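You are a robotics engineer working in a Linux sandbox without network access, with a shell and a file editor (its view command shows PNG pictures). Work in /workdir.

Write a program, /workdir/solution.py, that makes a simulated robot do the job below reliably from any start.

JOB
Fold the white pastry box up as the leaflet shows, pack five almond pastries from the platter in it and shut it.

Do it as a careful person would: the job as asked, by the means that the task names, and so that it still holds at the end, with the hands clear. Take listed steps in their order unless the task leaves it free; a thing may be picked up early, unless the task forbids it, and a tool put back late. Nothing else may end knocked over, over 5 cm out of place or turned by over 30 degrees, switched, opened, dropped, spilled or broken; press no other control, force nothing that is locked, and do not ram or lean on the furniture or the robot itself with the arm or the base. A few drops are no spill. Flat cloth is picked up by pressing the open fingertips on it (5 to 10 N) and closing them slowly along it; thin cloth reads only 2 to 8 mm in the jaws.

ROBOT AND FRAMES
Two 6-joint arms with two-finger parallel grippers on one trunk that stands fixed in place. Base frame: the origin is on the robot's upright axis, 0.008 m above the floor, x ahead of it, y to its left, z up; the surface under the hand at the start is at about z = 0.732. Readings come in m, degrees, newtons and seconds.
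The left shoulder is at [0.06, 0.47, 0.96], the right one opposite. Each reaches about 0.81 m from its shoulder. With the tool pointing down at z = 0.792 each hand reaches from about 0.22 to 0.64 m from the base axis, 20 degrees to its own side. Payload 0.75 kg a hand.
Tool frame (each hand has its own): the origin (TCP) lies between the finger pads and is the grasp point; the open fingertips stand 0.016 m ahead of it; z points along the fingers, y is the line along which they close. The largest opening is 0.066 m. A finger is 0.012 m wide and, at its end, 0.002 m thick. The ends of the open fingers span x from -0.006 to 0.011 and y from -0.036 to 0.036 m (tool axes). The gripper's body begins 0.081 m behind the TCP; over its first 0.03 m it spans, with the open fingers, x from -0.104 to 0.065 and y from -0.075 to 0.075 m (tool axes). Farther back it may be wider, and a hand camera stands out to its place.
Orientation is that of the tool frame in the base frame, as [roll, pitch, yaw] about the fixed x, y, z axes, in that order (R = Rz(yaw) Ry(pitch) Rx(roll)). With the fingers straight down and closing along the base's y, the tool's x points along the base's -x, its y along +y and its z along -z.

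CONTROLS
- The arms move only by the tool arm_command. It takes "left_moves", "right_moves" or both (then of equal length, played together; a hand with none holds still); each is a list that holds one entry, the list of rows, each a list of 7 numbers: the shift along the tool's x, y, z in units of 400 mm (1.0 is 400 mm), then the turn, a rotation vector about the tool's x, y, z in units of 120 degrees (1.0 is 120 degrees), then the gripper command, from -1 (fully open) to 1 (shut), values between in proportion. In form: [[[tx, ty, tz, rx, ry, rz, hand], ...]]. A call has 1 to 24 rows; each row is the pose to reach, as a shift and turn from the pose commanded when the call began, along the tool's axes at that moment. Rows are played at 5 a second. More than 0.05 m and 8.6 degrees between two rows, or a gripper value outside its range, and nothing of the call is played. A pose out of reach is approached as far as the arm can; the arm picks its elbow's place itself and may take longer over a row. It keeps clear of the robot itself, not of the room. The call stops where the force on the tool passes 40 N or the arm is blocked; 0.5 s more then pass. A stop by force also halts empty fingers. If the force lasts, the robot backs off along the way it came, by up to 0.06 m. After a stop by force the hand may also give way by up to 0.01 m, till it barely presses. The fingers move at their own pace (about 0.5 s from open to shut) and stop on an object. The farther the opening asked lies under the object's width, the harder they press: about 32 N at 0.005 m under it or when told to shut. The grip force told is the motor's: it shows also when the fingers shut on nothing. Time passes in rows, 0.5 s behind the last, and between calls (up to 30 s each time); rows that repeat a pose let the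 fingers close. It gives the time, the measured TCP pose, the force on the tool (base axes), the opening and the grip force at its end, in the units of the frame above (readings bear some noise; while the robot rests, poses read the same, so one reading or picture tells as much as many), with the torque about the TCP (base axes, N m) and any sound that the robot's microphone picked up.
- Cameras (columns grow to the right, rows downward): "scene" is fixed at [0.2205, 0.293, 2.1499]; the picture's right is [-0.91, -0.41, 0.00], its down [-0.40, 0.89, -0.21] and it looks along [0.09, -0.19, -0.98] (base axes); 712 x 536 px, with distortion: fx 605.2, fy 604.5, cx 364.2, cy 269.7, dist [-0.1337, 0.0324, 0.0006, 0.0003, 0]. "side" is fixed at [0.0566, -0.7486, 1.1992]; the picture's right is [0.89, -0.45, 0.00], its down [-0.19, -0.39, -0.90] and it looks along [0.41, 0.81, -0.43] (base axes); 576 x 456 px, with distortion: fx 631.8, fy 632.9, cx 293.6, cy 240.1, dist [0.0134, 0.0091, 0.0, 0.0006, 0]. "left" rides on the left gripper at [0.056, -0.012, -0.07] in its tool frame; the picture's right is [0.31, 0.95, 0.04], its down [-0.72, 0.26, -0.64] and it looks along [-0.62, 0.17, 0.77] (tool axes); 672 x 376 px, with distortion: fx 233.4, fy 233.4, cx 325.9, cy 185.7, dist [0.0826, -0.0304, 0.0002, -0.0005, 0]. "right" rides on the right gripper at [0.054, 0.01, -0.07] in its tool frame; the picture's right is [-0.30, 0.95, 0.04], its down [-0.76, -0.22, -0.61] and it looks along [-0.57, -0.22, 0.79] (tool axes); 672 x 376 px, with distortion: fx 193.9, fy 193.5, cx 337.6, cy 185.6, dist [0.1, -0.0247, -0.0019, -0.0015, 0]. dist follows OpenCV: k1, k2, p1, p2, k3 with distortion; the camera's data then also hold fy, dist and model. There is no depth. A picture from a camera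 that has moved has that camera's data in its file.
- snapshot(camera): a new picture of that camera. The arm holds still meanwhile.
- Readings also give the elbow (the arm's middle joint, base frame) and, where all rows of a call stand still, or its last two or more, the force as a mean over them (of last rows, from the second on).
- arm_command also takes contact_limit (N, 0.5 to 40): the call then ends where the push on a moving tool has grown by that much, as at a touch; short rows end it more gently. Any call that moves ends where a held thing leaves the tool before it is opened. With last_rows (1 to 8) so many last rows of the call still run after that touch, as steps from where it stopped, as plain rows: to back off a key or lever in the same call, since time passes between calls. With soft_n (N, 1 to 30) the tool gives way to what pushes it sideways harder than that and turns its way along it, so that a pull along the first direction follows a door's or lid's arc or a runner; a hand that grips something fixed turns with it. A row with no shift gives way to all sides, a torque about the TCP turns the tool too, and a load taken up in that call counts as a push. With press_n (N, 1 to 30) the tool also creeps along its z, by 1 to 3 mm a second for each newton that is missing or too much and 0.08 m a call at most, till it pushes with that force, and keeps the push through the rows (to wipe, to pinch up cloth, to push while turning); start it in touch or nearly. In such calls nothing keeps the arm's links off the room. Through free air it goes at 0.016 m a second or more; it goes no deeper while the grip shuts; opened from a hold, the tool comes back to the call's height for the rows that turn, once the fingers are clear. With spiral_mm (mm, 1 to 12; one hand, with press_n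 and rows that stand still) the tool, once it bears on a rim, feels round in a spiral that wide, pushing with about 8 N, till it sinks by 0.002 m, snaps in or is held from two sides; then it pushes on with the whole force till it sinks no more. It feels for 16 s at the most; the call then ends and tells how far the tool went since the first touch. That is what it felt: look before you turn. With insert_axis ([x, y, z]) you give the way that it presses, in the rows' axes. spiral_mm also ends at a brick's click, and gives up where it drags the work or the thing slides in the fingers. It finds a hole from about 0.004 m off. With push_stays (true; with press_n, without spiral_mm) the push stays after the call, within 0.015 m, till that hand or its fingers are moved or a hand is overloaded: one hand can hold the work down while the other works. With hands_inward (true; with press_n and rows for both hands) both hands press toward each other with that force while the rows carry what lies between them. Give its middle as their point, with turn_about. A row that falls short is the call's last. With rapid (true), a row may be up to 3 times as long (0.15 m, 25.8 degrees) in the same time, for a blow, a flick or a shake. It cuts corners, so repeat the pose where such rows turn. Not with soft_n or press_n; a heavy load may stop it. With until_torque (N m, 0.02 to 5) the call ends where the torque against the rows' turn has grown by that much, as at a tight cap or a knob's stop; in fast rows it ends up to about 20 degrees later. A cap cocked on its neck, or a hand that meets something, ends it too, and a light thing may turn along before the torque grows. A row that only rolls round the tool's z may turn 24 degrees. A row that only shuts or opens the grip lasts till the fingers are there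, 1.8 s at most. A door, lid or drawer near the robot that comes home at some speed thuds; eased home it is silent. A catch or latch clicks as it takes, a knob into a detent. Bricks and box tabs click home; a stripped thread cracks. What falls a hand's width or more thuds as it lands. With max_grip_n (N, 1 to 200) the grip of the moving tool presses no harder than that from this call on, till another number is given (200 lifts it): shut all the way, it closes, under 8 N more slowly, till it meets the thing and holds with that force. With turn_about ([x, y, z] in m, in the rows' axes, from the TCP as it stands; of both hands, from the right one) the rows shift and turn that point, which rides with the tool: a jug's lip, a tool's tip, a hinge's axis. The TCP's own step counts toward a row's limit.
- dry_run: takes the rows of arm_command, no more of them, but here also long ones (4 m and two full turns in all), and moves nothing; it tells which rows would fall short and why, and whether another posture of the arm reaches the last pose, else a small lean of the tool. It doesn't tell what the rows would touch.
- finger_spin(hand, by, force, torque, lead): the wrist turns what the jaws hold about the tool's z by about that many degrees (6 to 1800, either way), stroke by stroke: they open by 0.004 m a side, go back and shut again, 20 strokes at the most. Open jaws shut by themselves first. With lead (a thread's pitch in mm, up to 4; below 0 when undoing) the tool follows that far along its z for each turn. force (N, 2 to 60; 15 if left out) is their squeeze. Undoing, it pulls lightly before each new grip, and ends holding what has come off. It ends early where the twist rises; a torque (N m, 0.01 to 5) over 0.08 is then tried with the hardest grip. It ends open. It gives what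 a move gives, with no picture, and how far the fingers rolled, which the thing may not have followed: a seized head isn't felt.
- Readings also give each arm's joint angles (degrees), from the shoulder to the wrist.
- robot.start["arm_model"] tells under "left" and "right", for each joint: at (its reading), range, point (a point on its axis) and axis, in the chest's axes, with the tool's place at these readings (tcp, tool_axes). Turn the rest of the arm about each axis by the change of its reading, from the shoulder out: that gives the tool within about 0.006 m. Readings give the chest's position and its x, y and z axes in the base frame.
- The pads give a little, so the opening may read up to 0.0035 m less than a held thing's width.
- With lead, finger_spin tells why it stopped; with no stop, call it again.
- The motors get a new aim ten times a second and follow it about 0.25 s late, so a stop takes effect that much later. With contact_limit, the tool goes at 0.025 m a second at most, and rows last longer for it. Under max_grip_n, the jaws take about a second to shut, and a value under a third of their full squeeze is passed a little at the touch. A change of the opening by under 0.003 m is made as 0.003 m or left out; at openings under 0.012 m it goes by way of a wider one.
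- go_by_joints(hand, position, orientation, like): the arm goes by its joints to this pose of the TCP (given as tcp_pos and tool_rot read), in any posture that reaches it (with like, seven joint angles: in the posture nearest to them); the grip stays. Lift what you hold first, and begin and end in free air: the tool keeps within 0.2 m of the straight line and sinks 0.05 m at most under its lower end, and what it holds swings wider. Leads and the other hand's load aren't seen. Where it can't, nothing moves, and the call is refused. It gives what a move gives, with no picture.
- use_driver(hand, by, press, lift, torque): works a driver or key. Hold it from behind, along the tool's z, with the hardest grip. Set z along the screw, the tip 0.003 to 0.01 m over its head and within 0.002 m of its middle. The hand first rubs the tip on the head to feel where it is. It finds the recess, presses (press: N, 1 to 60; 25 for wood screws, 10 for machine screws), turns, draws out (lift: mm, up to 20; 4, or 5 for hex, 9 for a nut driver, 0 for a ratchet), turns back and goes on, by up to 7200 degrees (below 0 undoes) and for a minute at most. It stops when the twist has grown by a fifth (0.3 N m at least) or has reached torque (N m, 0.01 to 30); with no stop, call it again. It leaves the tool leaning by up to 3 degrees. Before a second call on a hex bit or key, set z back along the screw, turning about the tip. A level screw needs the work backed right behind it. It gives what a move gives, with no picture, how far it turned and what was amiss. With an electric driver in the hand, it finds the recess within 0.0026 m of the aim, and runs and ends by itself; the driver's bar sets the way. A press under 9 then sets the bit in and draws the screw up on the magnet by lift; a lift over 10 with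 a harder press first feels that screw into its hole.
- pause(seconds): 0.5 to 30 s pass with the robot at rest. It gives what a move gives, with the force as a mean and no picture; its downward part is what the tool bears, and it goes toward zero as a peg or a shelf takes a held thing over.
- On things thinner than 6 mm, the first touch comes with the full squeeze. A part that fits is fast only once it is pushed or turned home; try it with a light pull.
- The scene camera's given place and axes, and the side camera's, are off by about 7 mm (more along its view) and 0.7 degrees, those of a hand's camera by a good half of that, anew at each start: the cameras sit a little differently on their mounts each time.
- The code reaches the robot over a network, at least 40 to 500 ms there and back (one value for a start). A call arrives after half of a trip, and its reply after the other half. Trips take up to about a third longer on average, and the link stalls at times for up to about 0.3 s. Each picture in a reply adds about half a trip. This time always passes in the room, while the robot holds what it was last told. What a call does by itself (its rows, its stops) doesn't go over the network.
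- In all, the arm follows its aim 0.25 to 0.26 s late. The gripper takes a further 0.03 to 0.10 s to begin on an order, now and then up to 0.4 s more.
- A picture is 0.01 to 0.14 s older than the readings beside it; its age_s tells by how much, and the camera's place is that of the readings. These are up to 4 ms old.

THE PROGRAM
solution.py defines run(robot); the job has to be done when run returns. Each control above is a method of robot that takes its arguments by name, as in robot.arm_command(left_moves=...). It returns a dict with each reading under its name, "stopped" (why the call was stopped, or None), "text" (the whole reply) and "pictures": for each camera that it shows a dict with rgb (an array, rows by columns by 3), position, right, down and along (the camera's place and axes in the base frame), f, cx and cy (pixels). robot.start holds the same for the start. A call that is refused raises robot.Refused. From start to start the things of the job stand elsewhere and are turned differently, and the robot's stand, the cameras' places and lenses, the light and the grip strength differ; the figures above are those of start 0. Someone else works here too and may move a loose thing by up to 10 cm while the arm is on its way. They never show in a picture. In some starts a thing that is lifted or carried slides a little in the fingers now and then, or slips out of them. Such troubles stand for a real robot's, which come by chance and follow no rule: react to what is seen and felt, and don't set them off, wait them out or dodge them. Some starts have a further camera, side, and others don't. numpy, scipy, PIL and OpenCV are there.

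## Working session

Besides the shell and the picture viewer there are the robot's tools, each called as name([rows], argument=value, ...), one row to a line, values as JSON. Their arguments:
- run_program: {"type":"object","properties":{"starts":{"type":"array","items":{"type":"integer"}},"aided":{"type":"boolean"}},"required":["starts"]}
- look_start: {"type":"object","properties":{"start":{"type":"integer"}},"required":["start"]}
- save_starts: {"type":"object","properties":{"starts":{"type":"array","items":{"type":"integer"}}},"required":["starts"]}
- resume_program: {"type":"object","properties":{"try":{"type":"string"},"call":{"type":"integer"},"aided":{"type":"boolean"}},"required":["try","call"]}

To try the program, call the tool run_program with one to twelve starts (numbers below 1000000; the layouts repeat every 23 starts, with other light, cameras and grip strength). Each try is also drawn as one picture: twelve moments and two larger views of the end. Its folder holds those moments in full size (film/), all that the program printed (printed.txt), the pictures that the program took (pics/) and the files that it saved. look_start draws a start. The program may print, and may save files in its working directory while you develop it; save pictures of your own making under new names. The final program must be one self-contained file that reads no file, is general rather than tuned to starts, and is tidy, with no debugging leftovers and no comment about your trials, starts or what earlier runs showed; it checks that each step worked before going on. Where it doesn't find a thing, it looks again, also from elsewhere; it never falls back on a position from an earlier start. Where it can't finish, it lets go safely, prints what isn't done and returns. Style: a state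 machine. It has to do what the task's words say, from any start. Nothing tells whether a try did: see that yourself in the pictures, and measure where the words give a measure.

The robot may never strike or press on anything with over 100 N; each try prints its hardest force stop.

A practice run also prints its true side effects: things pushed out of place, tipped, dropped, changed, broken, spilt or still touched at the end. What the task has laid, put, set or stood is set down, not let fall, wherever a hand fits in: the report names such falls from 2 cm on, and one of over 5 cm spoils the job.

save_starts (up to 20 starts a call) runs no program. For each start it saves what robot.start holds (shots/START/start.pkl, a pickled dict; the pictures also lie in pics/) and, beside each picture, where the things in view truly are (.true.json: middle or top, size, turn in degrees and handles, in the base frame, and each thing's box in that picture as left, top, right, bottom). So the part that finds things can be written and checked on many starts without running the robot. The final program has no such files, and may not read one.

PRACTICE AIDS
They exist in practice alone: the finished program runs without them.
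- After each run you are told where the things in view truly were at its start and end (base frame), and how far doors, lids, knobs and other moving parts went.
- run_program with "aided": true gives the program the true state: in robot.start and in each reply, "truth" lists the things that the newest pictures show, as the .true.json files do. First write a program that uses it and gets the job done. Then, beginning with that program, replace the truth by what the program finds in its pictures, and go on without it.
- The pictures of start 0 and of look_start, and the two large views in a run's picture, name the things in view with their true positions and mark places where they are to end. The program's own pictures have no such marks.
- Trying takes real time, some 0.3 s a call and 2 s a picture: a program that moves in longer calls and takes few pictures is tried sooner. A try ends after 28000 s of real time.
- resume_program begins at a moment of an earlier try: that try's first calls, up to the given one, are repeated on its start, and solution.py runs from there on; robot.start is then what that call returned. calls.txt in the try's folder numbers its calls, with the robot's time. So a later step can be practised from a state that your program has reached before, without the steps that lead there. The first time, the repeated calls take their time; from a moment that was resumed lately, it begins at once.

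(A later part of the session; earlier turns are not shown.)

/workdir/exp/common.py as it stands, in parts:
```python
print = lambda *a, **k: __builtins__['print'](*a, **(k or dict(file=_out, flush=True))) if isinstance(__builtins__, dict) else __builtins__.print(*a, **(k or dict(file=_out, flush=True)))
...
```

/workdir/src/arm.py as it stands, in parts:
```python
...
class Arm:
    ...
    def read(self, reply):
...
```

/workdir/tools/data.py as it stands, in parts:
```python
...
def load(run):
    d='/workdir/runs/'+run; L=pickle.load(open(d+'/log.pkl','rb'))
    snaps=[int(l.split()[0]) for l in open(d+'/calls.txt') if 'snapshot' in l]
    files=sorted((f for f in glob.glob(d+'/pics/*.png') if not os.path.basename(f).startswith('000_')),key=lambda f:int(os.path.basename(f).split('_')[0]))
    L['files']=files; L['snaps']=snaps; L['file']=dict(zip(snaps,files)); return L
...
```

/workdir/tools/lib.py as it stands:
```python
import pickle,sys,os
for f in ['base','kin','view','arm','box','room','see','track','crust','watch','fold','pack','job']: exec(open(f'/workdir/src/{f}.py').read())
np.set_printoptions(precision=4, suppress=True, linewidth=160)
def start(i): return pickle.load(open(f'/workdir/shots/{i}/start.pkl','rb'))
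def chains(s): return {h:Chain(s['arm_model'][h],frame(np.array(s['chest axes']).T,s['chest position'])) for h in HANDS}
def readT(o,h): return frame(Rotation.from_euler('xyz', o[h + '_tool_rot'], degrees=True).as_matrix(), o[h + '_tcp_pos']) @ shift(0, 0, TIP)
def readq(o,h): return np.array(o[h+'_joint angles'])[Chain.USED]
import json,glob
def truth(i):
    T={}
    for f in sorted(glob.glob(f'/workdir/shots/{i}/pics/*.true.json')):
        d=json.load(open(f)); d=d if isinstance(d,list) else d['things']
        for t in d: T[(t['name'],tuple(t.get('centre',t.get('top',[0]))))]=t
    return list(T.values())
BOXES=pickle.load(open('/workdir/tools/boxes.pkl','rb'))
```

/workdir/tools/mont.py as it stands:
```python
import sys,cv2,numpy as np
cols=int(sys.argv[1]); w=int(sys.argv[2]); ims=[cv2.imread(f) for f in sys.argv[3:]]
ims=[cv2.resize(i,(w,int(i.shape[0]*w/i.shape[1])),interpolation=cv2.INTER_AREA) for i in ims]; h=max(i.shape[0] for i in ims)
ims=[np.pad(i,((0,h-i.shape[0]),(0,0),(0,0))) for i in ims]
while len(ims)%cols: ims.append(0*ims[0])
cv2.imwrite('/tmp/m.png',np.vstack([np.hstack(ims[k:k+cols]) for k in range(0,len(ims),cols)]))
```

run_program(starts=[0,1,2,3,4,5,6,7,8,9,10,11], aided=true)

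```text
start 0: the program ran to its end; ended at 849 s after 353 calls; force stops 0; side effects: none; picture: runs/061_start0/film.png
truly, at the start (base frame, m): white pastry box middle [0.383, 0.141, 0.733], turned 4.0 degrees; almond pastry middle [0.38, -0.292, 0.748], turned 89.0 degrees; white pastry box inside top [0.383, 0.143, 0.735], turned 4.0 degrees; almond pastry middle [0.617, -0.201, 0.748], turned -63.0 degrees; almond pastry middle [0.546, -0.241, 0.748], turned -82.0 degrees; almond pastry middle [0.492, -0.282, 0.748], turned -80.0 degrees; almond pastry middle [0.43, -0.302, 0.748], turned -100.0 degrees; white pastry box front wall middle [0.391, 0.025, 0.733], turned to -0.0 degrees (shut 90.0, open 0.0); white pastry box wall top middle [0.392, -0.003, 0.733], turned to -0.0 degrees (shut 90.0, open 0.0); platter middle [0.496, -0.267, 0.736], turned 110.0 degrees; white pastry box left side middle [0.247, 0.132, 0.733], turned to 0.0 degrees (shut 90.0, open 0.0); white pastry box left front ear middle [0.255, 0.015, 0.733], turned to -0.0 degrees (shut 90.0, open 0.0); white pastry box inner wall middle [0.394, -0.03, 0.733], turned to -0.0 degrees (shut 90.0, open 0.0); white pastry box back wall middle [0.375, 0.257, 0.733], turned to -0.0 degrees (shut 90.0, open 0.0); white pastry box right side middle [0.519, 0.15, 0.733], turned to 0.0 degrees (shut 90.0, open 0.0); white pastry box right front ear middle [0.526, 0.033, 0.733], turned to -0.0 degrees (shut 90.0, open 0.0)
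truly, at the end (base frame, m): white pastry box middle [0.338, 0.054, 0.733], turned 33.0 degrees; almond pastry middle [0.39, -0.304, 0.748], turned 81.0 degrees; white pastry box inside top [0.337, 0.055, 0.735], turned 33.0 degrees; almond pastry middle [0.636, -0.242, 0.748], turned -69.0 degrees; almond pastry middle [0.56, -0.274, 0.748], turned -89.0 degrees; almond pastry middle [0.502, -0.308, 0.748], turned -88.0 degrees; almond pastry middle [0.438, -0.321, 0.748], turned -107.0 degrees
truly, parts that move: white pastry box front wall turns from 90 (shut) to 0 (open) degrees: -0 at the start, -0 to 0.7 on the way, 0.4 at the end; white pastry box wall top turns from 90 (shut) to 0 (open) degrees: -0 at the start, -0 to 0.4 on the way, 0.4 at the end; white pastry box left side turns from 90 (shut) to 0 (open) degrees: 0 at the start, 0 to 0.3 on the way, 0.3 at the end; white pastry box left front ear turns from 90 (shut) to 0 (open) degrees: -0 at the start, -0 to 1.3 on the way, 0.9 at the end; white pastry box inner wall turns from 90 (shut) to 0 (open) degrees: -0 at the start, -0 to 0.1 on the way, 0.1 at the end; white pastry box back wall turns from 90 (shut) to 0 (open) degrees: -0 at the start, -2 to 0.1 on the way, 0 at the end; white pastry box right side turns from 90 (shut) to 0 (open) degrees: 0 at the start, 0 to 137.8 on the way, 63 at the end; white pastry box right front ear turns from 90 (shut) to 0 (open) degrees: -0 at the start, -6.7 to -0 on the way, -1 at the end

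start 1: the program ran to its end; ended at 596 s after 326 calls; force stops 0; side effects: none; picture: runs/061_start1/film.png
truly, at the start (base frame, m): white pastry box middle [0.389, 0.234, 0.751], turned 9.0 degrees; almond pastry middle [0.504, -0.157, 0.766], turned 141.0 degrees; white pastry box inside top [0.389, 0.235, 0.752], turned 9.0 degrees; almond pastry middle [0.466, -0.205, 0.766], turned -28.0 degrees; almond pastry middle [0.434, -0.263, 0.766], turned -18.0 degrees; almond pastry middle [0.56, -0.035, 0.766], turned 153.0 degrees; almond pastry middle [0.527, -0.094, 0.766], turned 142.0 degrees; white pastry box left front ear middle [0.273, 0.096, 0.751], turned to -0.0 degrees (shut 90.0, open 0.0); white pastry box front wall middle [0.407, 0.119, 0.751], turned to -0.0 degrees (shut 90.0, open 0.0); white pastry box wall top middle [0.412, 0.091, 0.751], turned to -0.0 degrees (shut 90.0, open 0.0); white pastry box inner wall middle [0.416, 0.064, 0.751], turned to -0.0 degrees (shut 90.0, open 0.0); white pastry box left side middle [0.255, 0.212, 0.751], turned to 0.0 degrees (shut 90.0, open 0.0); white pastry box right front ear middle [0.542, 0.139, 0.751], turned to -0.0 degrees (shut 90.0, open 0.0); white pastry box left back ear middle [0.237, 0.327, 0.751], turned to 0.0 degrees (shut 90.0, open 0.0); white pastry box right side middle [0.524, 0.255, 0.751], turned to 0.0 degrees (shut 90.0, open 0.0); white pastry box back wall middle [0.371, 0.349, 0.751], turned to -0.0 degrees (shut 90.0, open 0.0)
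truly, at the end (base frame, m): white pastry box middle [0.372, 0.244, 0.751], turned 7.0 degrees; almond pastry middle [0.504, -0.157, 0.766], turned 141.0 degrees; white pastry box inside top [0.372, 0.245, 0.753], turned 7.0 degrees; almond pastry middle [0.466, -0.205, 0.766], turned -28.0 degrees; almond pastry middle [0.434, -0.263, 0.766], turned -18.0 degrees; almond pastry middle [0.56, -0.035, 0.766], turned 153.0 degrees; almond pastry middle [0.527, -0.094, 0.766], turned 142.0 degrees; white pastry box lid flap middle [0.33, 0.575, 0.751], turned to 0.0 degrees (shut 90.0, open 0.0); white pastry box left lid wing middle [0.218, 0.456, 0.751], turned to 1.1 degrees (shut 90.0, open 0.0); white pastry box lid middle [0.343, 0.469, 0.751], turned to 0.0 degrees (shut 90.0, open 0.0)
truly, parts that move: white pastry box left front ear turns from 90 (shut) to 0 (open) degrees: -0 at the start, -2.4 to 152.9 on the way, 88.3 at the end; white pastry box front wall turns from 90 (shut) to 0 (open) degrees: -0 at the start, -0.1 to 1.2 on the way, 0 at the end; white pastry box wall top turns from 90 (shut) to 0 (open) degrees: -0 at the start, -0.1 to 0.4 on the way, -0.1 at the end; white pastry box inner wall turns from 90 (shut) to 0 (open) degrees: -0 at the start, -0 to 0.3 on the way, 0.1 at the end; white pastry box left side turns from 90 (shut) to 0 (open) degrees: 0 at the start, -0.1 to 136.1 on the way, 75.7 at the end; white pastry box right front ear turns from 90 (shut) to 0 (open) degrees: -0 at the start, -3.2 to 146.9 on the way, 87.1 at the end; white pastry box left back ear turns from 90 (shut) to 0 (open) degrees: 0 at the start, -1.7 to 153.8 on the way, 86.4 at the end; white pastry box right side turns from 90 (shut) to 0 (open) degrees: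 0 at the start, 0 to 132.9 on the way, 79.2 at the end

start 2: the program ran to its end; ended at 1576 s after 639 calls; force stops 2, the hardest at 44 N; side effects: none; picture: runs/061_start2/film.png
truly, at the start (base frame, m): white pastry box middle [0.411, 0.2, 0.741], turned 0.0 degrees; almond pastry middle [0.442, -0.242, 0.756], turned -24.0 degrees; white pastry box inside top [0.411, 0.201, 0.743], turned 0.0 degrees; almond pastry middle [0.414, -0.311, 0.756], turned 137.0 degrees; almond pastry middle [0.486, -0.195, 0.756], turned -28.0 degrees; almond pastry middle [0.548, -0.107, 0.756], turned -23.0 degrees; almond pastry middle [0.532, -0.158, 0.756], turned 157.0 degrees; white pastry box left front ear middle [0.274, 0.083, 0.741], turned to -0.0 degrees (shut 90.0, open 0.0); white pastry box front wall middle [0.41, 0.083, 0.741], turned to -0.0 degrees (shut 90.0, open 0.0); white pastry box wall top middle [0.41, 0.055, 0.741], turned to -0.0 degrees (shut 90.0, open 0.0); white pastry box left side middle [0.275, 0.201, 0.741], turned to 0.0 degrees (shut 90.0, open 0.0); white pastry box inner wall middle [0.41, 0.028, 0.741], turned to -0.0 degrees (shut 90.0, open 0.0); platter middle [0.49, -0.202, 0.745], turned 145.0 degrees; white pastry box left back ear middle [0.276, 0.316, 0.741], turned to 0.0 degrees (shut 90.0, open 0.0); white pastry box back wall middle [0.412, 0.316, 0.741], turned to -0.0 degrees (shut 90.0, open 0.0); white pastry box right front ear middle [0.546, 0.081, 0.741], turned to -0.0 degrees (shut 90.0, open 0.0)
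truly, at the end (base frame, m): white pastry box middle [0.375, 0.088, 0.741], turned -8.0 degrees; almond pastry middle [0.442, -0.242, 0.756], turned -24.0 degrees; white pastry box inside top [0.376, 0.09, 0.743], turned -8.0 degrees; almond pastry middle [0.414, -0.311, 0.756], turned 137.0 degrees; almond pastry middle [0.486, -0.195, 0.756], turned -28.0 degrees; almond pastry middle [0.548, -0.107, 0.756], turned -23.0 degrees; almond pastry middle [0.532, -0.158, 0.756], turned 157.0 degrees
truly, parts that move: white pastry box left front ear turns from 90 (shut) to 0 (open) degrees: -0 at the start, -5.6 to 153.6 on the way, 87.4 at the end; white pastry box front wall turns from 90 (shut) to 0 (open) degrees: -0 at the start, -0.7 to 96.6 on the way, 50.9 at the end; white pastry box wall top turns from 90 (shut) to 0 (open) degrees: -0 at the start, -5.5 to 59.9 on the way, 26.5 at the end; white pastry box left side turns from 90 (shut) to 0 (open) degrees: 0 at the start, -0.2 to 138.2 on the way, 82.6 at the end; white pastry box inner wall turns from 90 (shut) to 0 (open) degrees: -0 at the start, -1.5 to 122.9 on the way, 60.4 at the end; white pastry box left back ear turns from 90 (shut) to 0 (open) degrees: 0 at the start, -6.1 to 154.6 on the way, 87.3 at the end; white pastry box back wall turns from 90 (shut) to 0 (open) degrees: -0 at the start, -3.1 to 5 on the way, 0.1 at the end; white pastry box right front ear turns from 90 (shut) to 0 (open) degrees: -0 at the start, -2.6 to 148.5 on the way, 88.4 at the end

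start 3: the program ran to its end; ended at 896 s after 361 calls; force stops 0; side effects: none; picture: runs/061_start3/film.png
truly, at the start (base frame, m): white pastry box middle [0.468, 0.231, 0.737], turned 21.0 degrees; almond pastry middle [0.402, -0.125, 0.752], turned -94.0 degrees; white pastry box inside top [0.468, 0.233, 0.738], turned 21.0 degrees; almond pastry middle [0.475, -0.136, 0.752], turned -106.0 degrees; almond pastry middle [0.592, -0.171, 0.752], turned 74.0 degrees; almond pastry middle [0.346, -0.122, 0.752], turned -92.0 degrees; almond pastry middle [0.527, -0.161, 0.752], turned -97.0 degrees; white pastry box left side middle [0.341, 0.181, 0.737], turned to 0.0 degrees (shut 90.0, open 0.0); white pastry box left front ear middle [0.384, 0.072, 0.737], turned to -0.0 degrees (shut 90.0, open 0.0); platter middle [0.467, -0.145, 0.74], turned 84.0 degrees; white pastry box left back ear middle [0.299, 0.289, 0.737], turned to 0.0 degrees (shut 90.0, open 0.0); white pastry box front wall middle [0.511, 0.123, 0.737], turned to 0.0 degrees (shut 90.0, open 0.0); white pastry box wall top middle [0.521, 0.097, 0.737], turned to 0.0 degrees (shut 90.0, open 0.0); white pastry box inner wall middle [0.531, 0.071, 0.737], turned to 0.0 degrees (shut 90.0, open 0.0); white pastry box back wall middle [0.426, 0.339, 0.737], turned to -0.0 degrees (shut 90.0, open 0.0); white pastry box left lid wing middle [0.267, 0.4, 0.737], turned to 0.0 degrees (shut 90.0, open 0.0)
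truly, at the end (base frame, m): white pastry box middle [0.451, 0.282, 0.737], turned 2.0 degrees; almond pastry middle [0.402, -0.125, 0.752], turned -94.0 degrees; white pastry box inside top [0.45, 0.284, 0.738], turned 2.0 degrees; almond pastry middle [0.475, -0.136, 0.752], turned -106.0 degrees; almond pastry middle [0.592, -0.171, 0.752], turned 74.0 degrees; almond pastry middle [0.346, -0.122, 0.752], turned -92.0 degrees; almond pastry middle [0.527, -0.161, 0.752], turned -97.0 degrees; white pastry box left lid wing middle [0.317, 0.509, 0.737], turned to 0.2 degrees (shut 90.0, open 0.0); white pastry box lid flap middle [0.44, 0.616, 0.737], turned to 0.0 degrees (shut 90.0, open 0.0)
truly, parts that move: white pastry box left side turns from 90 (shut) to 0 (open) degrees: 0 at the start, -0.1 to 138.9 on the way, 59.7 at the end; white pastry box left front ear turns from 90 (shut) to 0 (open) degrees: -0 at the start, -6.7 to 152.8 on the way, 87.5 at the end; white pastry box left back ear turns from 90 (shut) to 0 (open) degrees: 0 at the start, -7.4 to 153.5 on the way, 87.5 at the end; white pastry box front wall turns from 90 (shut) to 0 (open) degrees: 0 at the start, -0.4 to 72.5 on the way, 19.3 at the end; white pastry box wall top turns from 90 (shut) to 0 (open) degrees: 0 at the start, -0.1 to 91.4 on the way, 53 at the end; white pastry box inner wall turns from 90 (shut) to 0 (open) degrees: 0 at the start, -4.6 to 40 on the way, 17.1 at the end; white pastry box back wall turns from 90 (shut) to 0 (open) degrees: -0 at the start, -3 to 0.4 on the way, -0 at the end; white pastry box left lid wing turns from 90 (shut) to 0 (open) degrees: 0 at the start, 0 to 0.2 on the way, 0.2 at the end

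start 4: the program ran to its end; ended at 1061 s after 380 calls; force stops 0; side effects: none; picture: runs/061_start4/film.png
truly, at the start (base frame, m): white pastry box middle [0.452, 0.27, 0.733], turned 10.0 degrees; almond pastry middle [0.478, -0.143, 0.747], turned 58.0 degrees; white pastry box inside top [0.451, 0.271, 0.734], turned 10.0 degrees; almond pastry middle [0.671, -0.212, 0.747], turned 77.0 degrees; almond pastry middle [0.619, -0.17, 0.747], turned 65.0 degrees; almond pastry middle [0.431, -0.094, 0.747], turned 61.0 degrees; almond pastry middle [0.552, -0.142, 0.747], turned -106.0 degrees; white pastry box left front ear middle [0.338, 0.13, 0.733], turned to -0.0 degrees (shut 90.0, open 0.0); white pastry box left side middle [0.318, 0.246, 0.733], turned to 0.0 degrees (shut 90.0, open 0.0); white pastry box front wall middle [0.472, 0.155, 0.733], turned to -0.0 degrees (shut 90.0, open 0.0); white pastry box wall top middle [0.477, 0.128, 0.733], turned to -0.0 degrees (shut 90.0, open 0.0); white pastry box inner wall middle [0.482, 0.101, 0.733], turned to -0.0 degrees (shut 90.0, open 0.0); white pastry box left back ear middle [0.298, 0.36, 0.733], turned to 0.0 degrees (shut 90.0, open 0.0); white pastry box back wall middle [0.431, 0.384, 0.733], turned to -0.0 degrees (shut 90.0, open 0.0); white pastry box right front ear middle [0.606, 0.178, 0.733], turned to -0.0 degrees (shut 90.0, open 0.0); white pastry box right side middle [0.586, 0.293, 0.733], turned to 0.0 degrees (shut 90.0, open 0.0)
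truly, at the end (base frame, m): white pastry box middle [0.411, 0.246, 0.733], turned -12.0 degrees; almond pastry middle [0.478, -0.143, 0.747], turned 58.0 degrees; white pastry box inside top [0.411, 0.248, 0.734], turned -12.0 degrees; almond pastry middle [0.671, -0.212, 0.747], turned 77.0 degrees; almond pastry middle [0.619, -0.17, 0.747], turned 65.0 degrees; almond pastry middle [0.431, -0.094, 0.747], turned 61.0 degrees; almond pastry middle [0.552, -0.142, 0.747], turned -106.0 degrees; white pastry box left lid wing middle [0.334, 0.497, 0.733], turned to 0.1 degrees (shut 90.0, open 0.0)
truly, parts that move: white pastry box left front ear turns from 90 (shut) to 0 (open) degrees: -0 at the start, -7.4 to 151.3 on the way, 89.3 at the end; white pastry box left side turns from 90 (shut) to 0 (open) degrees: 0 at the start, 0 to 139.5 on the way, 67.1 at the end; white pastry box front wall turns from 90 (shut) to 0 (open) degrees: -0 at the start, -0.6 to 88.7 on the way, 22.8 at the end; white pastry box wall top turns from 90 (shut) to 0 (open) degrees: -0 at the start, -0.1 to 19.8 on the way, 8 at the end; white pastry box inner wall turns from 90 (shut) to 0 (open) degrees: -0 at the start, -0 to 94.4 on the way, 55.8 at the end; white pastry box left back ear turns from 90 (shut) to 0 (open) degrees: 0 at the start, -9 to 158.2 on the way, 87.7 at the end; white pastry box back wall turns from 90 (shut) to 0 (open) degrees: -0 at the start, -2.5 to 0.9 on the way, 0 at the end; white pastry box right front ear turns from 90 (shut) to 0 (open) degrees: -0 at the start, -3.6 to 149.8 on the way, 88.7 at the end

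start 5: the program ran to its end; ended at 438 s after 213 calls; force stops 0; side effects: none; picture: runs/061_start5/film.png
truly, at the start (base frame, m): white pastry box middle [0.445, 0.221, 0.751], turned -2.0 degrees; almond pastry middle [0.448, -0.207, 0.766], turned 11.0 degrees; white pastry box inside top [0.445, 0.223, 0.752], turned -2.0 degrees; almond pastry middle [0.435, -0.314, 0.766], turned -165.0 degrees; almond pastry middle [0.426, -0.142, 0.766], turned -3.0 degrees; almond pastry middle [0.435, -0.075, 0.766], turned 173.0 degrees; almond pastry middle [0.454, -0.255, 0.766], turned -166.0 degrees; white pastry box left front ear middle [0.305, 0.108, 0.751], turned to -0.0 degrees (shut 90.0, open 0.0); white pastry box left side middle [0.309, 0.225, 0.751], turned to 0.0 degrees (shut 90.0, open 0.0); white pastry box front wall middle [0.441, 0.105, 0.751], turned to -0.0 degrees (shut 90.0, open 0.0); white pastry box wall top middle [0.44, 0.077, 0.751], turned to -0.0 degrees (shut 90.0, open 0.0); white pastry box inner wall middle [0.439, 0.05, 0.751], turned to -0.0 degrees (shut 90.0, open 0.0); platter middle [0.445, -0.207, 0.755], turned 4.0 degrees; white pastry box left back ear middle [0.313, 0.341, 0.751], turned to 0.0 degrees (shut 90.0, open 0.0); white pastry box back wall middle [0.449, 0.337, 0.751], turned to -0.0 degrees (shut 90.0, open 0.0); white pastry box right front ear middle [0.577, 0.099, 0.751], turned to -0.0 degrees (shut 90.0, open 0.0)
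truly, at the end (base frame, m): white pastry box middle [0.424, 0.226, 0.751], turned -3.0 degrees; almond pastry middle [0.448, -0.207, 0.766], turned 11.0 degrees; white pastry box inside top [0.424, 0.227, 0.752], turned -3.0 degrees; almond pastry middle [0.435, -0.314, 0.766], turned -165.0 degrees; almond pastry middle [0.426, -0.142, 0.766], turned -3.0 degrees; almond pastry middle [0.435, -0.075, 0.766], turned 173.0 degrees; almond pastry middle [0.454, -0.255, 0.766], turned -166.0 degrees; white pastry box left lid wing middle [0.311, 0.463, 0.751], turned to 0.1 degrees (shut 90.0, open 0.0); white pastry box lid flap middle [0.443, 0.559, 0.751], turned to 0.1 degrees (shut 90.0, open 0.0)
truly, parts that move: white pastry box left front ear turns from 90 (shut) to 0 (open) degrees: -0 at the start, -6.7 to -0 on the way, -1 at the end; white pastry box left side turns from 90 (shut) to 0 (open) degrees: 0 at the start, 0 to 138.9 on the way, 80.7 at the end; white pastry box front wall turns from 90 (shut) to 0 (open) degrees: -0 at the start, -0 to 0.8 on the way, 0 at the end; white pastry box wall top turns from 90 (shut) to 0 (open) degrees: -0 at the start, -0.1 to 0.5 on the way, -0 at the end; white pastry box inner wall turns from 90 (shut) to 0 (open) degrees: -0 at the start, -0 to 0.5 on the way, 0 at the end; white pastry box left back ear turns from 90 (shut) to 0 (open) degrees: 0 at the start, -7.5 to 51.9 on the way, 1.7 at the end; white pastry box back wall turns from 90 (shut) to 0 (open) degrees: -0 at the start, -2.1 to 0.4 on the way, -0 at the end; white pastry box right front ear turns from 90 (shut) to 0 (open) degrees: -0 at the start, -6.8 to 1.2 on the way, -1 at the end

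start 6: the program ran to its end; ended at 1364 s after 630 calls; force stops 2, the hardest at 40 N; side effects: none; picture: runs/061_start6/film.png
truly, at the start (base frame, m): white pastry box middle [0.418, 0.187, 0.738], turned 16.0 degrees; almond pastry middle [0.377, -0.11, 0.751], turned 67.0 degrees; white pastry box inside top [0.417, 0.188, 0.739], turned 16.0 degrees; almond pastry middle [0.448, -0.142, 0.751], turned 63.0 degrees; almond pastry middle [0.552, -0.228, 0.751], turned -116.0 degrees; almond pastry middle [0.49, -0.187, 0.751], turned 72.0 degrees; almond pastry middle [0.612, -0.239, 0.751], turned 53.0 degrees; white pastry box front wall middle [0.449, 0.075, 0.738], turned to -0.0 degrees (shut 90.0, open 0.0); white pastry box left side middle [0.287, 0.149, 0.738], turned to 0.0 degrees (shut 90.0, open 0.0); white pastry box wall top middle [0.457, 0.048, 0.738], turned to -0.0 degrees (shut 90.0, open 0.0); white pastry box left front ear middle [0.319, 0.036, 0.738], turned to -0.0 degrees (shut 90.0, open 0.0); white pastry box inner wall middle [0.465, 0.022, 0.738], turned to -0.0 degrees (shut 90.0, open 0.0); white pastry box back wall middle [0.386, 0.299, 0.738], turned to -0.0 degrees (shut 90.0, open 0.0); white pastry box right side middle [0.549, 0.224, 0.738], turned to 0.0 degrees (shut 90.0, open 0.0); white pastry box left back ear middle [0.255, 0.261, 0.738], turned to 0.0 degrees (shut 90.0, open 0.0); white pastry box right front ear middle [0.581, 0.111, 0.738], turned to -0.0 degrees (shut 90.0, open 0.0)
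truly, at the end (base frame, m): white pastry box middle [0.357, 0.105, 0.738], turned 22.0 degrees; almond pastry middle [0.377, -0.11, 0.751], turned 67.0 degrees; white pastry box inside top [0.357, 0.107, 0.739], turned 22.0 degrees; almond pastry middle [0.448, -0.142, 0.751], turned 63.0 degrees; almond pastry middle [0.552, -0.228, 0.751], turned -116.0 degrees; almond pastry middle [0.49, -0.187, 0.751], turned 72.0 degrees; almond pastry middle [0.612, -0.239, 0.751], turned 53.0 degrees
truly, parts that move: white pastry box front wall turns from 90 (shut) to 0 (open) degrees: -0 at the start, -1.4 to 92.6 on the way, 50.8 at the end; white pastry box left side turns from 90 (shut) to 0 (open) degrees: 0 at the start, -0.1 to 139 on the way, 83 at the end; white pastry box wall top turns from 90 (shut) to 0 (open) degrees: -0 at the start, -8.4 to 60.5 on the way, 32.1 at the end; white pastry box left front ear turns from 90 (shut) to 0 (open) degrees: -0 at the start, -6.8 to 153.1 on the way, 88 at the end; white pastry box inner wall turns from 90 (shut) to 0 (open) degrees: -0 at the start, -1.5 to 127.3 on the way, 70.8 at the end; white pastry box back wall turns from 90 (shut) to 0 (open) degrees: -0 at the start, -2.6 to 12.6 on the way, -0.1 at the end; white pastry box right side turns from 90 (shut) to 0 (open) degrees: 0 at the start, -0.1 to 136.7 on the way, 71.5 at the end; white pastry box left back ear turns from 90 (shut) to 0 (open) degrees: 0 at the start, -7.4 to 154.1 on the way, 87.2 at the end

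start 7: the program ran to its end; ended at 1106 s after 391 calls; force stops 1, the hardest at 63 N; side effects: none; picture: runs/061_start7/film.png
truly, at the start (base frame, m): white pastry box middle [0.444, 0.232, 0.741], turned 12.0 degrees; almond pastry middle [0.62, -0.166, 0.755], turned -108.0 degrees; white pastry box inside top [0.444, 0.234, 0.742], turned 12.0 degrees; almond pastry middle [0.498, -0.151, 0.755], turned -117.0 degrees; almond pastry middle [0.568, -0.132, 0.755], turned 87.0 degrees; almond pastry middle [0.445, -0.142, 0.755], turned 66.0 degrees; almond pastry middle [0.679, -0.165, 0.755], turned 59.0 degrees; white pastry box front wall middle [0.469, 0.118, 0.741], turned to -0.0 degrees (shut 90.0, open 0.0); white pastry box left front ear middle [0.336, 0.088, 0.741], turned to -0.0 degrees (shut 90.0, open 0.0); white pastry box wall top middle [0.475, 0.091, 0.741], turned to -0.0 degrees (shut 90.0, open 0.0); white pastry box left side middle [0.311, 0.203, 0.741], turned to 0.0 degrees (shut 90.0, open 0.0); white pastry box inner wall middle [0.481, 0.064, 0.741], turned to -0.0 degrees (shut 90.0, open 0.0); white pastry box right front ear middle [0.602, 0.146, 0.741], turned to -0.0 degrees (shut 90.0, open 0.0); white pastry box left back ear middle [0.287, 0.316, 0.741], turned to 0.0 degrees (shut 90.0, open 0.0); white pastry box back wall middle [0.42, 0.346, 0.741], turned to -0.0 degrees (shut 90.0, open 0.0); white pastry box right side middle [0.578, 0.261, 0.741], turned to 0.0 degrees (shut 90.0, open 0.0)
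truly, at the end (base frame, m): white pastry box middle [0.415, 0.176, 0.741], turned -14.0 degrees; almond pastry middle [0.62, -0.166, 0.755], turned -108.0 degrees; white pastry box inside top [0.415, 0.177, 0.742], turned -14.0 degrees; almond pastry middle [0.498, -0.151, 0.755], turned -117.0 degrees; almond pastry middle [0.568, -0.132, 0.755], turned 87.0 degrees; almond pastry middle [0.445, -0.142, 0.755], turned 66.0 degrees; almond pastry middle [0.679, -0.165, 0.755], turned 59.0 degrees
truly, parts that move: white pastry box front wall turns from 90 (shut) to 0 (open) degrees: -0 at the start, -1.7 to 89.6 on the way, 20 at the end; white pastry box left front ear turns from 90 (shut) to 0 (open) degrees: -0 at the start, -5.6 to 154.4 on the way, 89.6 at the end; white pastry box wall top turns from 90 (shut) to 0 (open) degrees: -0 at the start, -0.3 to 10.5 on the way, 1.3 at the end; white pastry box left side turns from 90 (shut) to 0 (open) degrees: 0 at the start, 0 to 138.2 on the way, 66.4 at the end; white pastry box inner wall turns from 90 (shut) to 0 (open) degrees: -0 at the start, -0 to 100.6 on the way, 60 at the end; white pastry box right front ear turns from 90 (shut) to 0 (open) degrees: -0 at the start, -1.3 to 147.9 on the way, 87.4 at the end; white pastry box left back ear turns from 90 (shut) to 0 (open) degrees: 0 at the start, -5.9 to 156.8 on the way, 87.1 at the end; white pastry box back wall turns from 90 (shut) to 0 (open) degrees: -0 at the start, -2.6 to 1.2 on the way, -0 at the end

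start 8: the program ran to its end; ended at 1479 s after 651 calls; force stops 2, the hardest at 40 N; side effects: none; picture: runs/061_start8/film.png
truly, at the start (base frame, m): white pastry box middle [0.39, 0.177, 0.749], turned 17.0 degrees; almond pastry middle [0.583, -0.17, 0.762], turned -109.0 degrees; white pastry box inside top [0.389, 0.179, 0.75], turned 17.0 degrees; almond pastry middle [0.518, -0.147, 0.762], turned -82.0 degrees; almond pastry middle [0.457, -0.174, 0.762], turned 90.0 degrees; almond pastry middle [0.406, -0.147, 0.762], turned -87.0 degrees; almond pastry middle [0.327, -0.132, 0.762], turned 90.0 degrees; platter middle [0.459, -0.155, 0.752], turned 86.0 degrees; white pastry box left side middle [0.259, 0.138, 0.749], turned to 0.0 degrees (shut 90.0, open 0.0); white pastry box front wall middle [0.423, 0.066, 0.749], turned to -0.0 degrees (shut 90.0, open 0.0); white pastry box left front ear middle [0.293, 0.025, 0.749], turned to -0.0 degrees (shut 90.0, open 0.0); white pastry box wall top middle [0.431, 0.039, 0.749], turned to -0.0 degrees (shut 90.0, open 0.0); white pastry box inner wall middle [0.439, 0.013, 0.749], turned to -0.0 degrees (shut 90.0, open 0.0); white pastry box left back ear middle [0.226, 0.248, 0.749], turned to 0.0 degrees (shut 90.0, open 0.0); white pastry box back wall middle [0.356, 0.288, 0.749], turned to -0.0 degrees (shut 90.0, open 0.0); white pastry box right side middle [0.52, 0.216, 0.749], turned to 0.0 degrees (shut 90.0, open 0.0)
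truly, at the end (base frame, m): white pastry box middle [0.317, 0.121, 0.749], turned -1.0 degrees; almond pastry middle [0.583, -0.17, 0.762], turned -109.0 degrees; white pastry box inside top [0.317, 0.123, 0.75], turned -1.0 degrees; almond pastry middle [0.518, -0.147, 0.762], turned -82.0 degrees; almond pastry middle [0.457, -0.174, 0.762], turned 90.0 degrees; almond pastry middle [0.406, -0.147, 0.762], turned -87.0 degrees; almond pastry middle [0.327, -0.132, 0.762], turned 90.0 degrees
truly, parts that move: white pastry box left side turns from 90 (shut) to 0 (open) degrees: 0 at the start, 0 to 139.1 on the way, 83.2 at the end; white pastry box front wall turns from 90 (shut) to 0 (open) degrees: -0 at the start, -0.6 to 92 on the way, 52.2 at the end; white pastry box left front ear turns from 90 (shut) to 0 (open) degrees: -0 at the start, -6.8 to 153.1 on the way, 86.1 at the end; white pastry box wall top turns from 90 (shut) to 0 (open) degrees: -0 at the start, -1.2 to 60.3 on the way, 19.6 at the end; white pastry box inner wall turns from 90 (shut) to 0 (open) degrees: -0 at the start, -0 to 124.8 on the way, 57.7 at the end; white pastry box left back ear turns from 90 (shut) to 0 (open) degrees: 0 at the start, -8.1 to 152.9 on the way, 87.6 at the end; white pastry box back wall turns from 90 (shut) to 0 (open) degrees: -0 at the start, -8.7 to 1.9 on the way, 0.1 at the end; white pastry box right side turns from 90 (shut) to 0 (open) degrees: 0 at the start, 0 to 137.9 on the way, 82.3 at the end

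start 9: the program ran to its end; ended at 504 s after 337 calls; force stops 0; side effects: none; picture: runs/061_start9/film.png
truly, at the start (base frame, m): white pastry box middle [0.339, 0.092, 0.748], turned 8.0 degrees; almond pastry middle [0.554, -0.187, 0.763], turned -58.0 degrees; white pastry box inside top [0.338, 0.094, 0.75], turned 8.0 degrees; almond pastry middle [0.47, -0.284, 0.763], turned 137.0 degrees; almond pastry middle [0.516, -0.244, 0.763], turned -59.0 degrees; almond pastry middle [0.334, -0.388, 0.763], turned -51.0 degrees; almond pastry middle [0.392, -0.343, 0.763], turned -65.0 degrees; white pastry box front wall middle [0.355, -0.023, 0.748], turned to -0.0 degrees (shut 90.0, open 0.0); white pastry box wall top middle [0.359, -0.05, 0.748], turned to -0.0 degrees (shut 90.0, open 0.0); white pastry box inner wall middle [0.363, -0.077, 0.748], turned to -0.0 degrees (shut 90.0, open 0.0); white pastry box right front ear middle [0.49, -0.005, 0.748], turned to -0.0 degrees (shut 90.0, open 0.0); white pastry box right side middle [0.473, 0.112, 0.748], turned to 0.0 degrees (shut 90.0, open 0.0); white pastry box left front ear middle [0.221, -0.043, 0.748], turned to -0.0 degrees (shut 90.0, open 0.0); white pastry box left side middle [0.204, 0.073, 0.748], turned to 0.0 degrees (shut 90.0, open 0.0); white pastry box back wall middle [0.322, 0.207, 0.748], turned to -0.0 degrees (shut 90.0, open 0.0); white pastry box right back ear middle [0.457, 0.226, 0.748], turned to 0.0 degrees (shut 90.0, open 0.0)
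truly, at the end (base frame, m): white pastry box middle [0.382, 0.145, 0.748], turned 16.0 degrees; almond pastry middle [0.554, -0.187, 0.763], turned -58.0 degrees; white pastry box inside top [0.381, 0.147, 0.75], turned 16.0 degrees; almond pastry middle [0.47, -0.284, 0.763], turned 137.0 degrees; almond pastry middle [0.516, -0.244, 0.763], turned -59.0 degrees; almond pastry middle [0.334, -0.388, 0.763], turned -51.0 degrees; almond pastry middle [0.392, -0.343, 0.763], turned -65.0 degrees; white pastry box lid flap middle [0.289, 0.466, 0.748], turned to 0.0 degrees (shut 90.0, open 0.0)
truly, parts that move: white pastry box front wall turns from 90 (shut) to 0 (open) degrees: -0 at the start, -0 to 1.2 on the way, 0.7 at the end; white pastry box wall top turns from 90 (shut) to 0 (open) degrees: -0 at the start, -0 to 0.4 on the way, 0.4 at the end; white pastry box inner wall turns from 90 (shut) to 0 (open) degrees: -0 at the start, -0 to -0 on the way, 0 at the end; white pastry box right front ear turns from 90 (shut) to 0 (open) degrees: -0 at the start, -0 to 1.2 on the way, 1.2 at the end; white pastry box right side turns from 90 (shut) to 0 (open) degrees: 0 at the start, 0 to 0.5 on the way, 0.5 at the end; white pastry box left front ear turns from 90 (shut) to 0 (open) degrees: -0 at the start, -3.1 to -0 on the way, -1.2 at the end; white pastry box left side turns from 90 (shut) to 0 (open) degrees: 0 at the start, 0 to 136.7 on the way, 74.5 at the end; white pastry box back wall turns from 90 (shut) to 0 (open) degrees: -0 at the start, -3.2 to 0.1 on the way, -0.1 at the end

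start 10: the program ran to its end; ended at 531 s after 359 calls; force stops 0; side effects: none; picture: runs/061_start10/film.png
truly, at the start (base frame, m): white pastry box middle [0.438, 0.107, 0.743], turned 5.0 degrees; almond pastry middle [0.423, -0.235, 0.758], turned -106.0 degrees; white pastry box inside top [0.438, 0.108, 0.744], turned 5.0 degrees; almond pastry middle [0.361, -0.23, 0.758], turned 83.0 degrees; almond pastry middle [0.463, -0.272, 0.758], turned 67.0 degrees; almond pastry middle [0.596, -0.279, 0.758], turned 76.0 degrees; almond pastry middle [0.545, -0.268, 0.758], turned 74.0 degrees; platter middle [0.477, -0.264, 0.747], turned -106.0 degrees; white pastry box left side middle [0.302, 0.094, 0.743], turned to 0.0 degrees (shut 90.0, open 0.0); white pastry box left front ear middle [0.314, -0.023, 0.743], turned to -0.0 degrees (shut 90.0, open 0.0); white pastry box front wall middle [0.449, -0.009, 0.743], turned to -0.0 degrees (shut 90.0, open 0.0); white pastry box wall top middle [0.451, -0.037, 0.743], turned to -0.0 degrees (shut 90.0, open 0.0); white pastry box left back ear middle [0.292, 0.209, 0.743], turned to 0.0 degrees (shut 90.0, open 0.0); white pastry box inner wall middle [0.454, -0.064, 0.743], turned to -0.0 degrees (shut 90.0, open 0.0); white pastry box back wall middle [0.427, 0.222, 0.743], turned to -0.0 degrees (shut 90.0, open 0.0); white pastry box right side middle [0.574, 0.119, 0.743], turned to 0.0 degrees (shut 90.0, open 0.0)
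truly, at the end (base frame, m): white pastry box middle [0.391, 0.155, 0.743], turned 10.0 degrees; almond pastry middle [0.423, -0.235, 0.758], turned -106.0 degrees; white pastry box inside top [0.391, 0.157, 0.745], turned 10.0 degrees; almond pastry middle [0.361, -0.23, 0.758], turned 83.0 degrees; almond pastry middle [0.463, -0.272, 0.758], turned 67.0 degrees; almond pastry middle [0.596, -0.279, 0.758], turned 76.0 degrees; almond pastry middle [0.545, -0.268, 0.758], turned 74.0 degrees; white pastry box lid flap middle [0.33, 0.484, 0.743], turned to 0.0 degrees (shut 90.0, open 0.0)
truly, parts that move: white pastry box left side turns from 90 (shut) to 0 (open) degrees: 0 at the start, 0 to 136.2 on the way, 61.1 at the end; white pastry box left front ear turns from 90 (shut) to 0 (open) degrees: -0 at the start, -2.6 to -0 on the way, -1.2 at the end; white pastry box front wall turns from 90 (shut) to 0 (open) degrees: -0 at the start, -0 to 1.2 on the way, 0.2 at the end; white pastry box wall top turns from 90 (shut) to 0 (open) degrees: -0 at the start, -0 to 0.6 on the way, 0.6 at the end; white pastry box left back ear turns from 90 (shut) to 0 (open) degrees: 0 at the start, -1.5 to 17.7 on the way, 7.6 at the end; white pastry box inner wall turns from 90 (shut) to 0 (open) degrees: -0 at the start, -0 to -0 on the way, 0 at the end; white pastry box back wall turns from 90 (shut) to 0 (open) degrees: -0 at the start, -2.5 to 0.4 on the way, -0 at the end; white pastry box right side turns from 90 (shut) to 0 (open) degrees: 0 at the start, 0 to 0.8 on the way, 0.7 at the end

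start 11: the program ran to its end; ended at 775 s after 351 calls; force stops 0; side effects: none; picture: runs/061_start11/film.png
truly, at the start (base frame, m): white pastry box middle [0.401, 0.173, 0.734], turned 5.0 degrees; almond pastry middle [0.469, -0.163, 0.748], turned 123.0 degrees; white pastry box inside top [0.401, 0.175, 0.735], turned 5.0 degrees; almond pastry middle [0.42, -0.216, 0.748], turned 115.0 degrees; almond pastry middle [0.611, -0.041, 0.748], turned 128.0 degrees; almond pastry middle [0.574, -0.099, 0.748], turned -45.0 degrees; almond pastry middle [0.514, -0.125, 0.748], turned 137.0 degrees; white pastry box front wall middle [0.411, 0.058, 0.734], turned to -0.0 degrees (shut 90.0, open 0.0); white pastry box left front ear middle [0.276, 0.045, 0.734], turned to -0.0 degrees (shut 90.0, open 0.0); white pastry box wall top middle [0.414, 0.03, 0.734], turned to -0.0 degrees (shut 90.0, open 0.0); white pastry box inner wall middle [0.416, 0.003, 0.734], turned to -0.0 degrees (shut 90.0, open 0.0); white pastry box left side middle [0.265, 0.162, 0.734], turned to 0.0 degrees (shut 90.0, open 0.0); white pastry box right front ear middle [0.547, 0.068, 0.734], turned to -0.0 degrees (shut 90.0, open 0.0); platter middle [0.516, -0.138, 0.737], turned -52.0 degrees; white pastry box back wall middle [0.391, 0.289, 0.734], turned to -0.0 degrees (shut 90.0, open 0.0); white pastry box left back ear middle [0.255, 0.277, 0.734], turned to 0.0 degrees (shut 90.0, open 0.0)
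truly, at the end (base frame, m): white pastry box middle [0.414, 0.255, 0.734], turned -13.0 degrees; almond pastry middle [0.469, -0.163, 0.748], turned 123.0 degrees; white pastry box inside top [0.414, 0.257, 0.735], turned -13.0 degrees; almond pastry middle [0.42, -0.216, 0.748], turned 115.0 degrees; almond pastry middle [0.612, -0.042, 0.748], turned 128.0 degrees; almond pastry middle [0.575, -0.099, 0.748], turned -45.0 degrees; almond pastry middle [0.514, -0.125, 0.748], turned 137.0 degrees; white pastry box left lid wing middle [0.341, 0.508, 0.734], turned to 0.1 degrees (shut 90.0, open 0.0)
truly, parts that move: white pastry box front wall turns from 90 (shut) to 0 (open) degrees: -0 at the start, -0.6 to 89 on the way, 50.1 at the end; white pastry box left front ear turns from 90 (shut) to 0 (open) degrees: -0 at the start, -6.6 to 151 on the way, 89.3 at the end; white pastry box wall top turns from 90 (shut) to 0 (open) degrees: -0 at the start, -0.1 to 8.9 on the way, 1.4 at the end; white pastry box inner wall turns from 90 (shut) to 0 (open) degrees: -0 at the start, -0 to 8 on the way, 1.4 at the end; white pastry box left side turns from 90 (shut) to 0 (open) degrees: 0 at the start, 0 to 138.8 on the way, 72.6 at the end; white pastry box right front ear turns from 90 (shut) to 0 (open) degrees: -0 at the start, -5.7 to 148.9 on the way, 88.7 at the end; white pastry box back wall turns from 90 (shut) to 0 (open) degrees: -0 at the start, -3 to 1 on the way, 0 at the end; white pastry box left back ear turns from 90 (shut) to 0 (open) degrees: 0 at the start, -7.2 to 153.4 on the way, 87.7 at the end
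```

```bash
cd /workdir && cp -r src /tmp/src_061 && cat > tools/brief.sh <<'E'
#!/bin/bash
# one line per start: the steps and troubles of a run
cd /workdir; n=${1:-$(ls runs | tail -1 | cut -d_ -f1)}
for d in $(ls -v -d runs/${n}_*); do echo -n "${d##*start}: "; grep -E '>>|^While|^Not|Error|calib' $d/out.txt | sed -E 's/^ *[0-9]+ t[0-9]+ >> //; s/While [a-z ]*: /!/; s/Not done.*/END/; s/ [0-9-]+,[0-9-]+\/.*//; s/(n|f)e?ar (b|f)[a-z]* ear/\1\2/; s/ (n|f)e?ar( side)?/ \1/; s/lift_ear /L/; s/raise_by_ear /R/; s/turn_up /U/; s/twist_ear /T/; s/the //g; s/calib error//; s/  +/ /g; s/ is not between fingers/ miss/' | cut -c1-44 | python3 -c "
import sys,re
s=';'.join(l.strip() for l in sys.stdin)+';'
print(re.sub(r'((?:[^;]+;){1,4}?)\1+',lambda m:f'{len(m.group(0))//len(m.group(1))}x({m.group(1)[:-1]});',s))"; done
E
chmod +x tools/brief.sh; tools/brief.sh 061
```

```text
0: [ 0.3 3.9 2.6 -1.8];Lnb;drag;Lnb;Rn;2x(drag;Rn;Lfb);!fb miss;Rn;Lfb;drag;Rn;Lfb;Rn;Rf;Rn;Uf;6x(Rn;drag;!side wall miss);Un;drag;Rn;drag;!side wall miss;Rn;Uf;7x(Rn;drag;!side wall miss);END;
1: [ 0.2 1.8 -0.5 -0.8];Lnb;drag;Lnb;Rn;2x(Un);Lfb;Rf;2x(Uf);Tfb;Tnb;Tnf;drag;Tnf;Tff;drag;Tff;5x(raise_front;drag;!an arm fell short of its aim);END;
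2: [-0.2 -0.2 0.4 -1.1];Lnb;Rn;Un;Lfb;Un;drag;Un;Rf;Uf;Tfb;Tnb;Tnf;Tff;drag;Tff;raise_front;drag;raise_front;2x(crease_front);lock_front;drag;4x(lock_front);drag;3x(lock_front);!stopped in row 8 (left hand): force on tool;3x(lock_front);!stopped in row 8 (left hand): force on tool;END;
3: [ 0.5 -0.7 1. 0. ];Lnb;Rn;Un;Lfb;drag;Un;Lfb;Rf;2x(Uf);Tfb;drag;Tfb;Tnb;drag;Tnb;Tnf;drag;Tnf;Tff;drag;Tff;raise_front;drag;raise_front;2x(crease_front);3x(!it found no way there; nothing moved);END;
4: [-0.4 2. -2.1 -0.3];Lnb;Rn;2x(Un);Lfb;drag;Lfb;Rf;Uf;Tfb;Tnb;drag;Tnb;Tnf;drag;Tnf;Tff;drag;Tff;raise_front;drag;raise_front;crease_front;lock_front;drag;!side wall miss;lock_front;!there is no room for hands;2x(lock_front;drag;!side wall miss);7x(lock_front;!there is no room for hands);END;
5: [ 0.6 -0. 5.3 -0.4];Lnb;Rn;Un;Lfb;drag;Un;Lfb;Rf;2x(Uf);Tfb;3x(!it found no way there; nothing moved);END;
6: [-0.6 2.9 -3. -0.4];Lnb;Rn;drag;Rn;2x(Un);Lfb;drag;Lfb;Rf;Uf;Un;Tfb;Tnb;Tnf;drag;Tnf;Tff;drag;Tff;2x(raise_front;drag);raise_front;crease_front;drag;2x(crease_front);2x(lock_front;drag;lock_front;lock_front);drag;lock_front;!stopped in row 4 (right hand): force on too;lock_front;!stopped in row 8 (left hand): force on tool;3x(lock_front);drag;END;
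7: [ 0.4 -3.8 -0.7 1.7];Lnb;Rn;2x(Un);Lfb;Rf;Uf;Tfb;Tnb;Tnf;drag;Tnf;Tff;drag;Tff;raise_front;drag;raise_front;2x(crease_front);lock_front;drag;!side wall miss;lock_front;drag;!stopped in row 8 (left hand): force on tool;2x(lock_front;drag);!side wall miss;4x(lock_front;!there is no room for hands);2x(lock_front;drag;!side wall miss);lock_front;!there is no room for hands;END;
8: [-0.4 -4.5 0.6 0.9];2x(Lnb;drag);Lnb;Rn;2x(Un);Lfb;drag;Un;Lfb;Rf;2x(Uf);Tfb;Tnb;Tnf;drag;Tnf;Tff;drag;Tff;raise_front;drag;raise_front;crease_front;lock_front;drag;lock_front;!stopped in row 8 (right hand): force on too;lock_front;!stopped in row 4 (right hand): force on too;2x(lock_front;drag;lock_front);2x(lock_front);drag;2x(lock_front);END;
9: [ 0.3 -3.2 0.7 -0. ];Lnb;drag;Lnb;Rn;Un;Lfb;drag;20x(Un;drag;!an arm fell short of its aim);END;
10: [ 0.2 0.4 -1.2 -0.2];Lnb;Rn;Un;Lfb;drag;21x(Un;drag;!side wall miss);END;
11: [ 0.6 0.3 4.1 -2.6];Lnb;drag;Lnb;Rn;drag;Rn;Un;Lfb;drag;Un;Lfb;Rf;2x(Uf);Tfb;Tnb;drag;Tnb;Tnf;drag;Tnf;Tff;drag;Tff;raise_front;drag;raise_front;3x(!it found no way there; nothing moved);END;
```

```bash
cd /workdir
for i in 5 11 3; do grep -B4 -m1 "found no way" runs/061_start$i/out.txt | cut -c1-150; tail -2 runs/061_start$i/calls.txt | cut -c1-120; done; for i in 1 9; do grep -B1 -m1 "fell short" runs/061_start$i/out.txt | cut -c1-330; done; grep -B3 -A1 -m1 "side wall is not" runs/061_start10/out.txt | cut -c1-150
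```

```text
174 top 90 l100,0,9 e-1,0,1 F0,0,13 g2/33 B421,221,751 -2/0 rbe=-2 rfe=-2 rs=137
182 see m0.008 d0,0,-1 B423,224,751 -3/0 rbe=1 rs=81
182 t371 >> twist_ear far back ear
188 twisted l101,60,31 e-2,3,0 F-18,10,8 g2/33 r-50,-177,2 e0,-2,1 F1,-1,20 g50/0  rbe=151 rs=79
While folding the ears in: it found no way there; nothing moved
203 434.8 s go_by_joints
204 438.2 s go_by_joints
317 t704 >> raise_front
323 under l-118,4,44 e-2,1,-1 F6,-3,-7 g2/27 r-69,-189,3 e1,-1,-1 F-6,-11,4 g0/20 B412,254,758 -13/5 ls=71 rs=75
324 down l-117,3,14 e-1,3,0 F-5,6,13 g2/27 r-68,-177,5 e2,-5,-6 F-7,-16,5 g0/21 B413,255,734 -13/0 fw=17 iw=8 ls=74 rs=78 wt=9
325 up l-117,3,14 e-1,3,0 F-4,3,11 g2/27 r-68,-93,59 e2,-3,-2 F-11,-23,3 g0/21 B414,255,734 -13/0 fw=88 iw=3 lfe=89 rfe=89 wt=4
While raising the front wall: it found no way there; nothing moved
341 771.1 s go_by_joints
342 774.5 s go_by_joints
336 taut l-30,-146,5 e-5,1,-12 F15,-17,1 g26/4 B446,292,737 1/0 fw=0 iw=9 wt=30
   ! 337 stopped in row 10 (left hand): the held thing left the tool; the commanded pose is now the measured one
   ! 338 stopped in row 12 (left hand): the held thing left the tool; the commanded pose is now the measured one
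338 creased l-30,-134,16 e-5,3,-4 F-4,2,1 g4/19 B449,280,737 1/0 fw=14 iw=28 wt=89
While bending the inner wall: it found no way there; nothing moved
351 892.5 s go_by_joints
352 896.1 s go_by_joints
   ! 273 left hand out of reach, approached as far as the arm can: row 7 (row 7: the arm would meet the robot's body; short by 0.011 m and 0.0 degrees)
While raising the front wall: an arm fell short of its aim
   ! 137 left hand out of reach, approached as far as the arm can: row 7 (row 7: the arm would meet the robot's body; short by 0.007 m and 0.0 degrees)
While folding the sides up: an arm fell short of its aim
125 see m0.021 d-1,1,0 nw+7 B372,153,743 11/0 
125 t195 >> turn_up near side
125 t195 >> drag 414,153/13 tow
While folding the sides up: the side wall is not between the fingers
136 see m0.019 d0,0,0 nw+7 B394,156,743 11/0 ls=61
```

```bash
cd /workdir && sed -n 183,210p runs/061_start5/calls.txt | awk '{printf "%s:%s ",$1,substr($4,1,3)}'; echo; sed -n 323,350p runs/061_start11/calls.txt | awk '{printf "%s:%s ",$1,substr($4,1,3)}'; echo; grep -h "the arm would" runs/0[0-6]*/out.txt | sed -E 's/.*(left|right) hand.*(the arm would [^;]*).*/\1 \2/' | sort | uniq -c; grep -B3 -m1 "fell short" runs/061_start{1,9}/out.txt -h | grep drag; python3 - <<'E'
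exec(open('/workdir/tools/data.py').read())
for r in (1,9,10):
    L=load(f'061_start{r}'); print(r,[a[0].round(1) for a in L['arms']])
E
ls runs/061_start5/film; python3 tools/mont.py 3 520 $(for i in 5 11 3; do ls runs/061_start$i/film/* | grep -v json | tail -1; done)
```

```text
183:go_ 184:sna 185:arm 186:go_ 187:arm 188:arm 189:pau 190:arm 191:arm 192:arm 193:go_ 194:go_ 195:go_ 196:go_ 197:sna 198:go_ 199:go_ 200:go_ 201:sna 202:go_ 203:go_ 204:go_ 
323:arm 324:arm 325:arm 326:pau 327:arm 328:arm 329:arm 330:go_ 331:go_ 332:go_ 333:go_ 334:go_ 335:sna 336:go_ 337:go_ 338:go_ 339:sna 340:go_ 341:go_ 342:go_ 
     28 left the arm would meet the robot's body
270 t519 >> drag 419,250/9 tow
134 t212 >> drag 406,151/17 tow
1 [array([ 0.1,  0.1, -0.3, -0.1, -0.1,  3.9]), array([ 0.8,  0.5, -0.5, -2.3, -0.2,  1.8])]
9 [array([-0.4, -0.1,  0.1,  1.2,  0.9, -0.5]), array([ 0.2, -0.2,  0.2, -0.2,  0.6, -1.3])]
10 [array([ 1.1,  0.2, -0.3, -2.2, -0.4,  1.7]), array([-0.7,  0. , -0.2,  1.5,  0.9, -2.5])]
00_0s.png
01_33s.png
02_63s.png
03_100s.png
04_133s.png
05_172s.png
06_200s.png
07_253s.png
08_309s.png
09_371s.png
10_402s.png
11_438s.png
```

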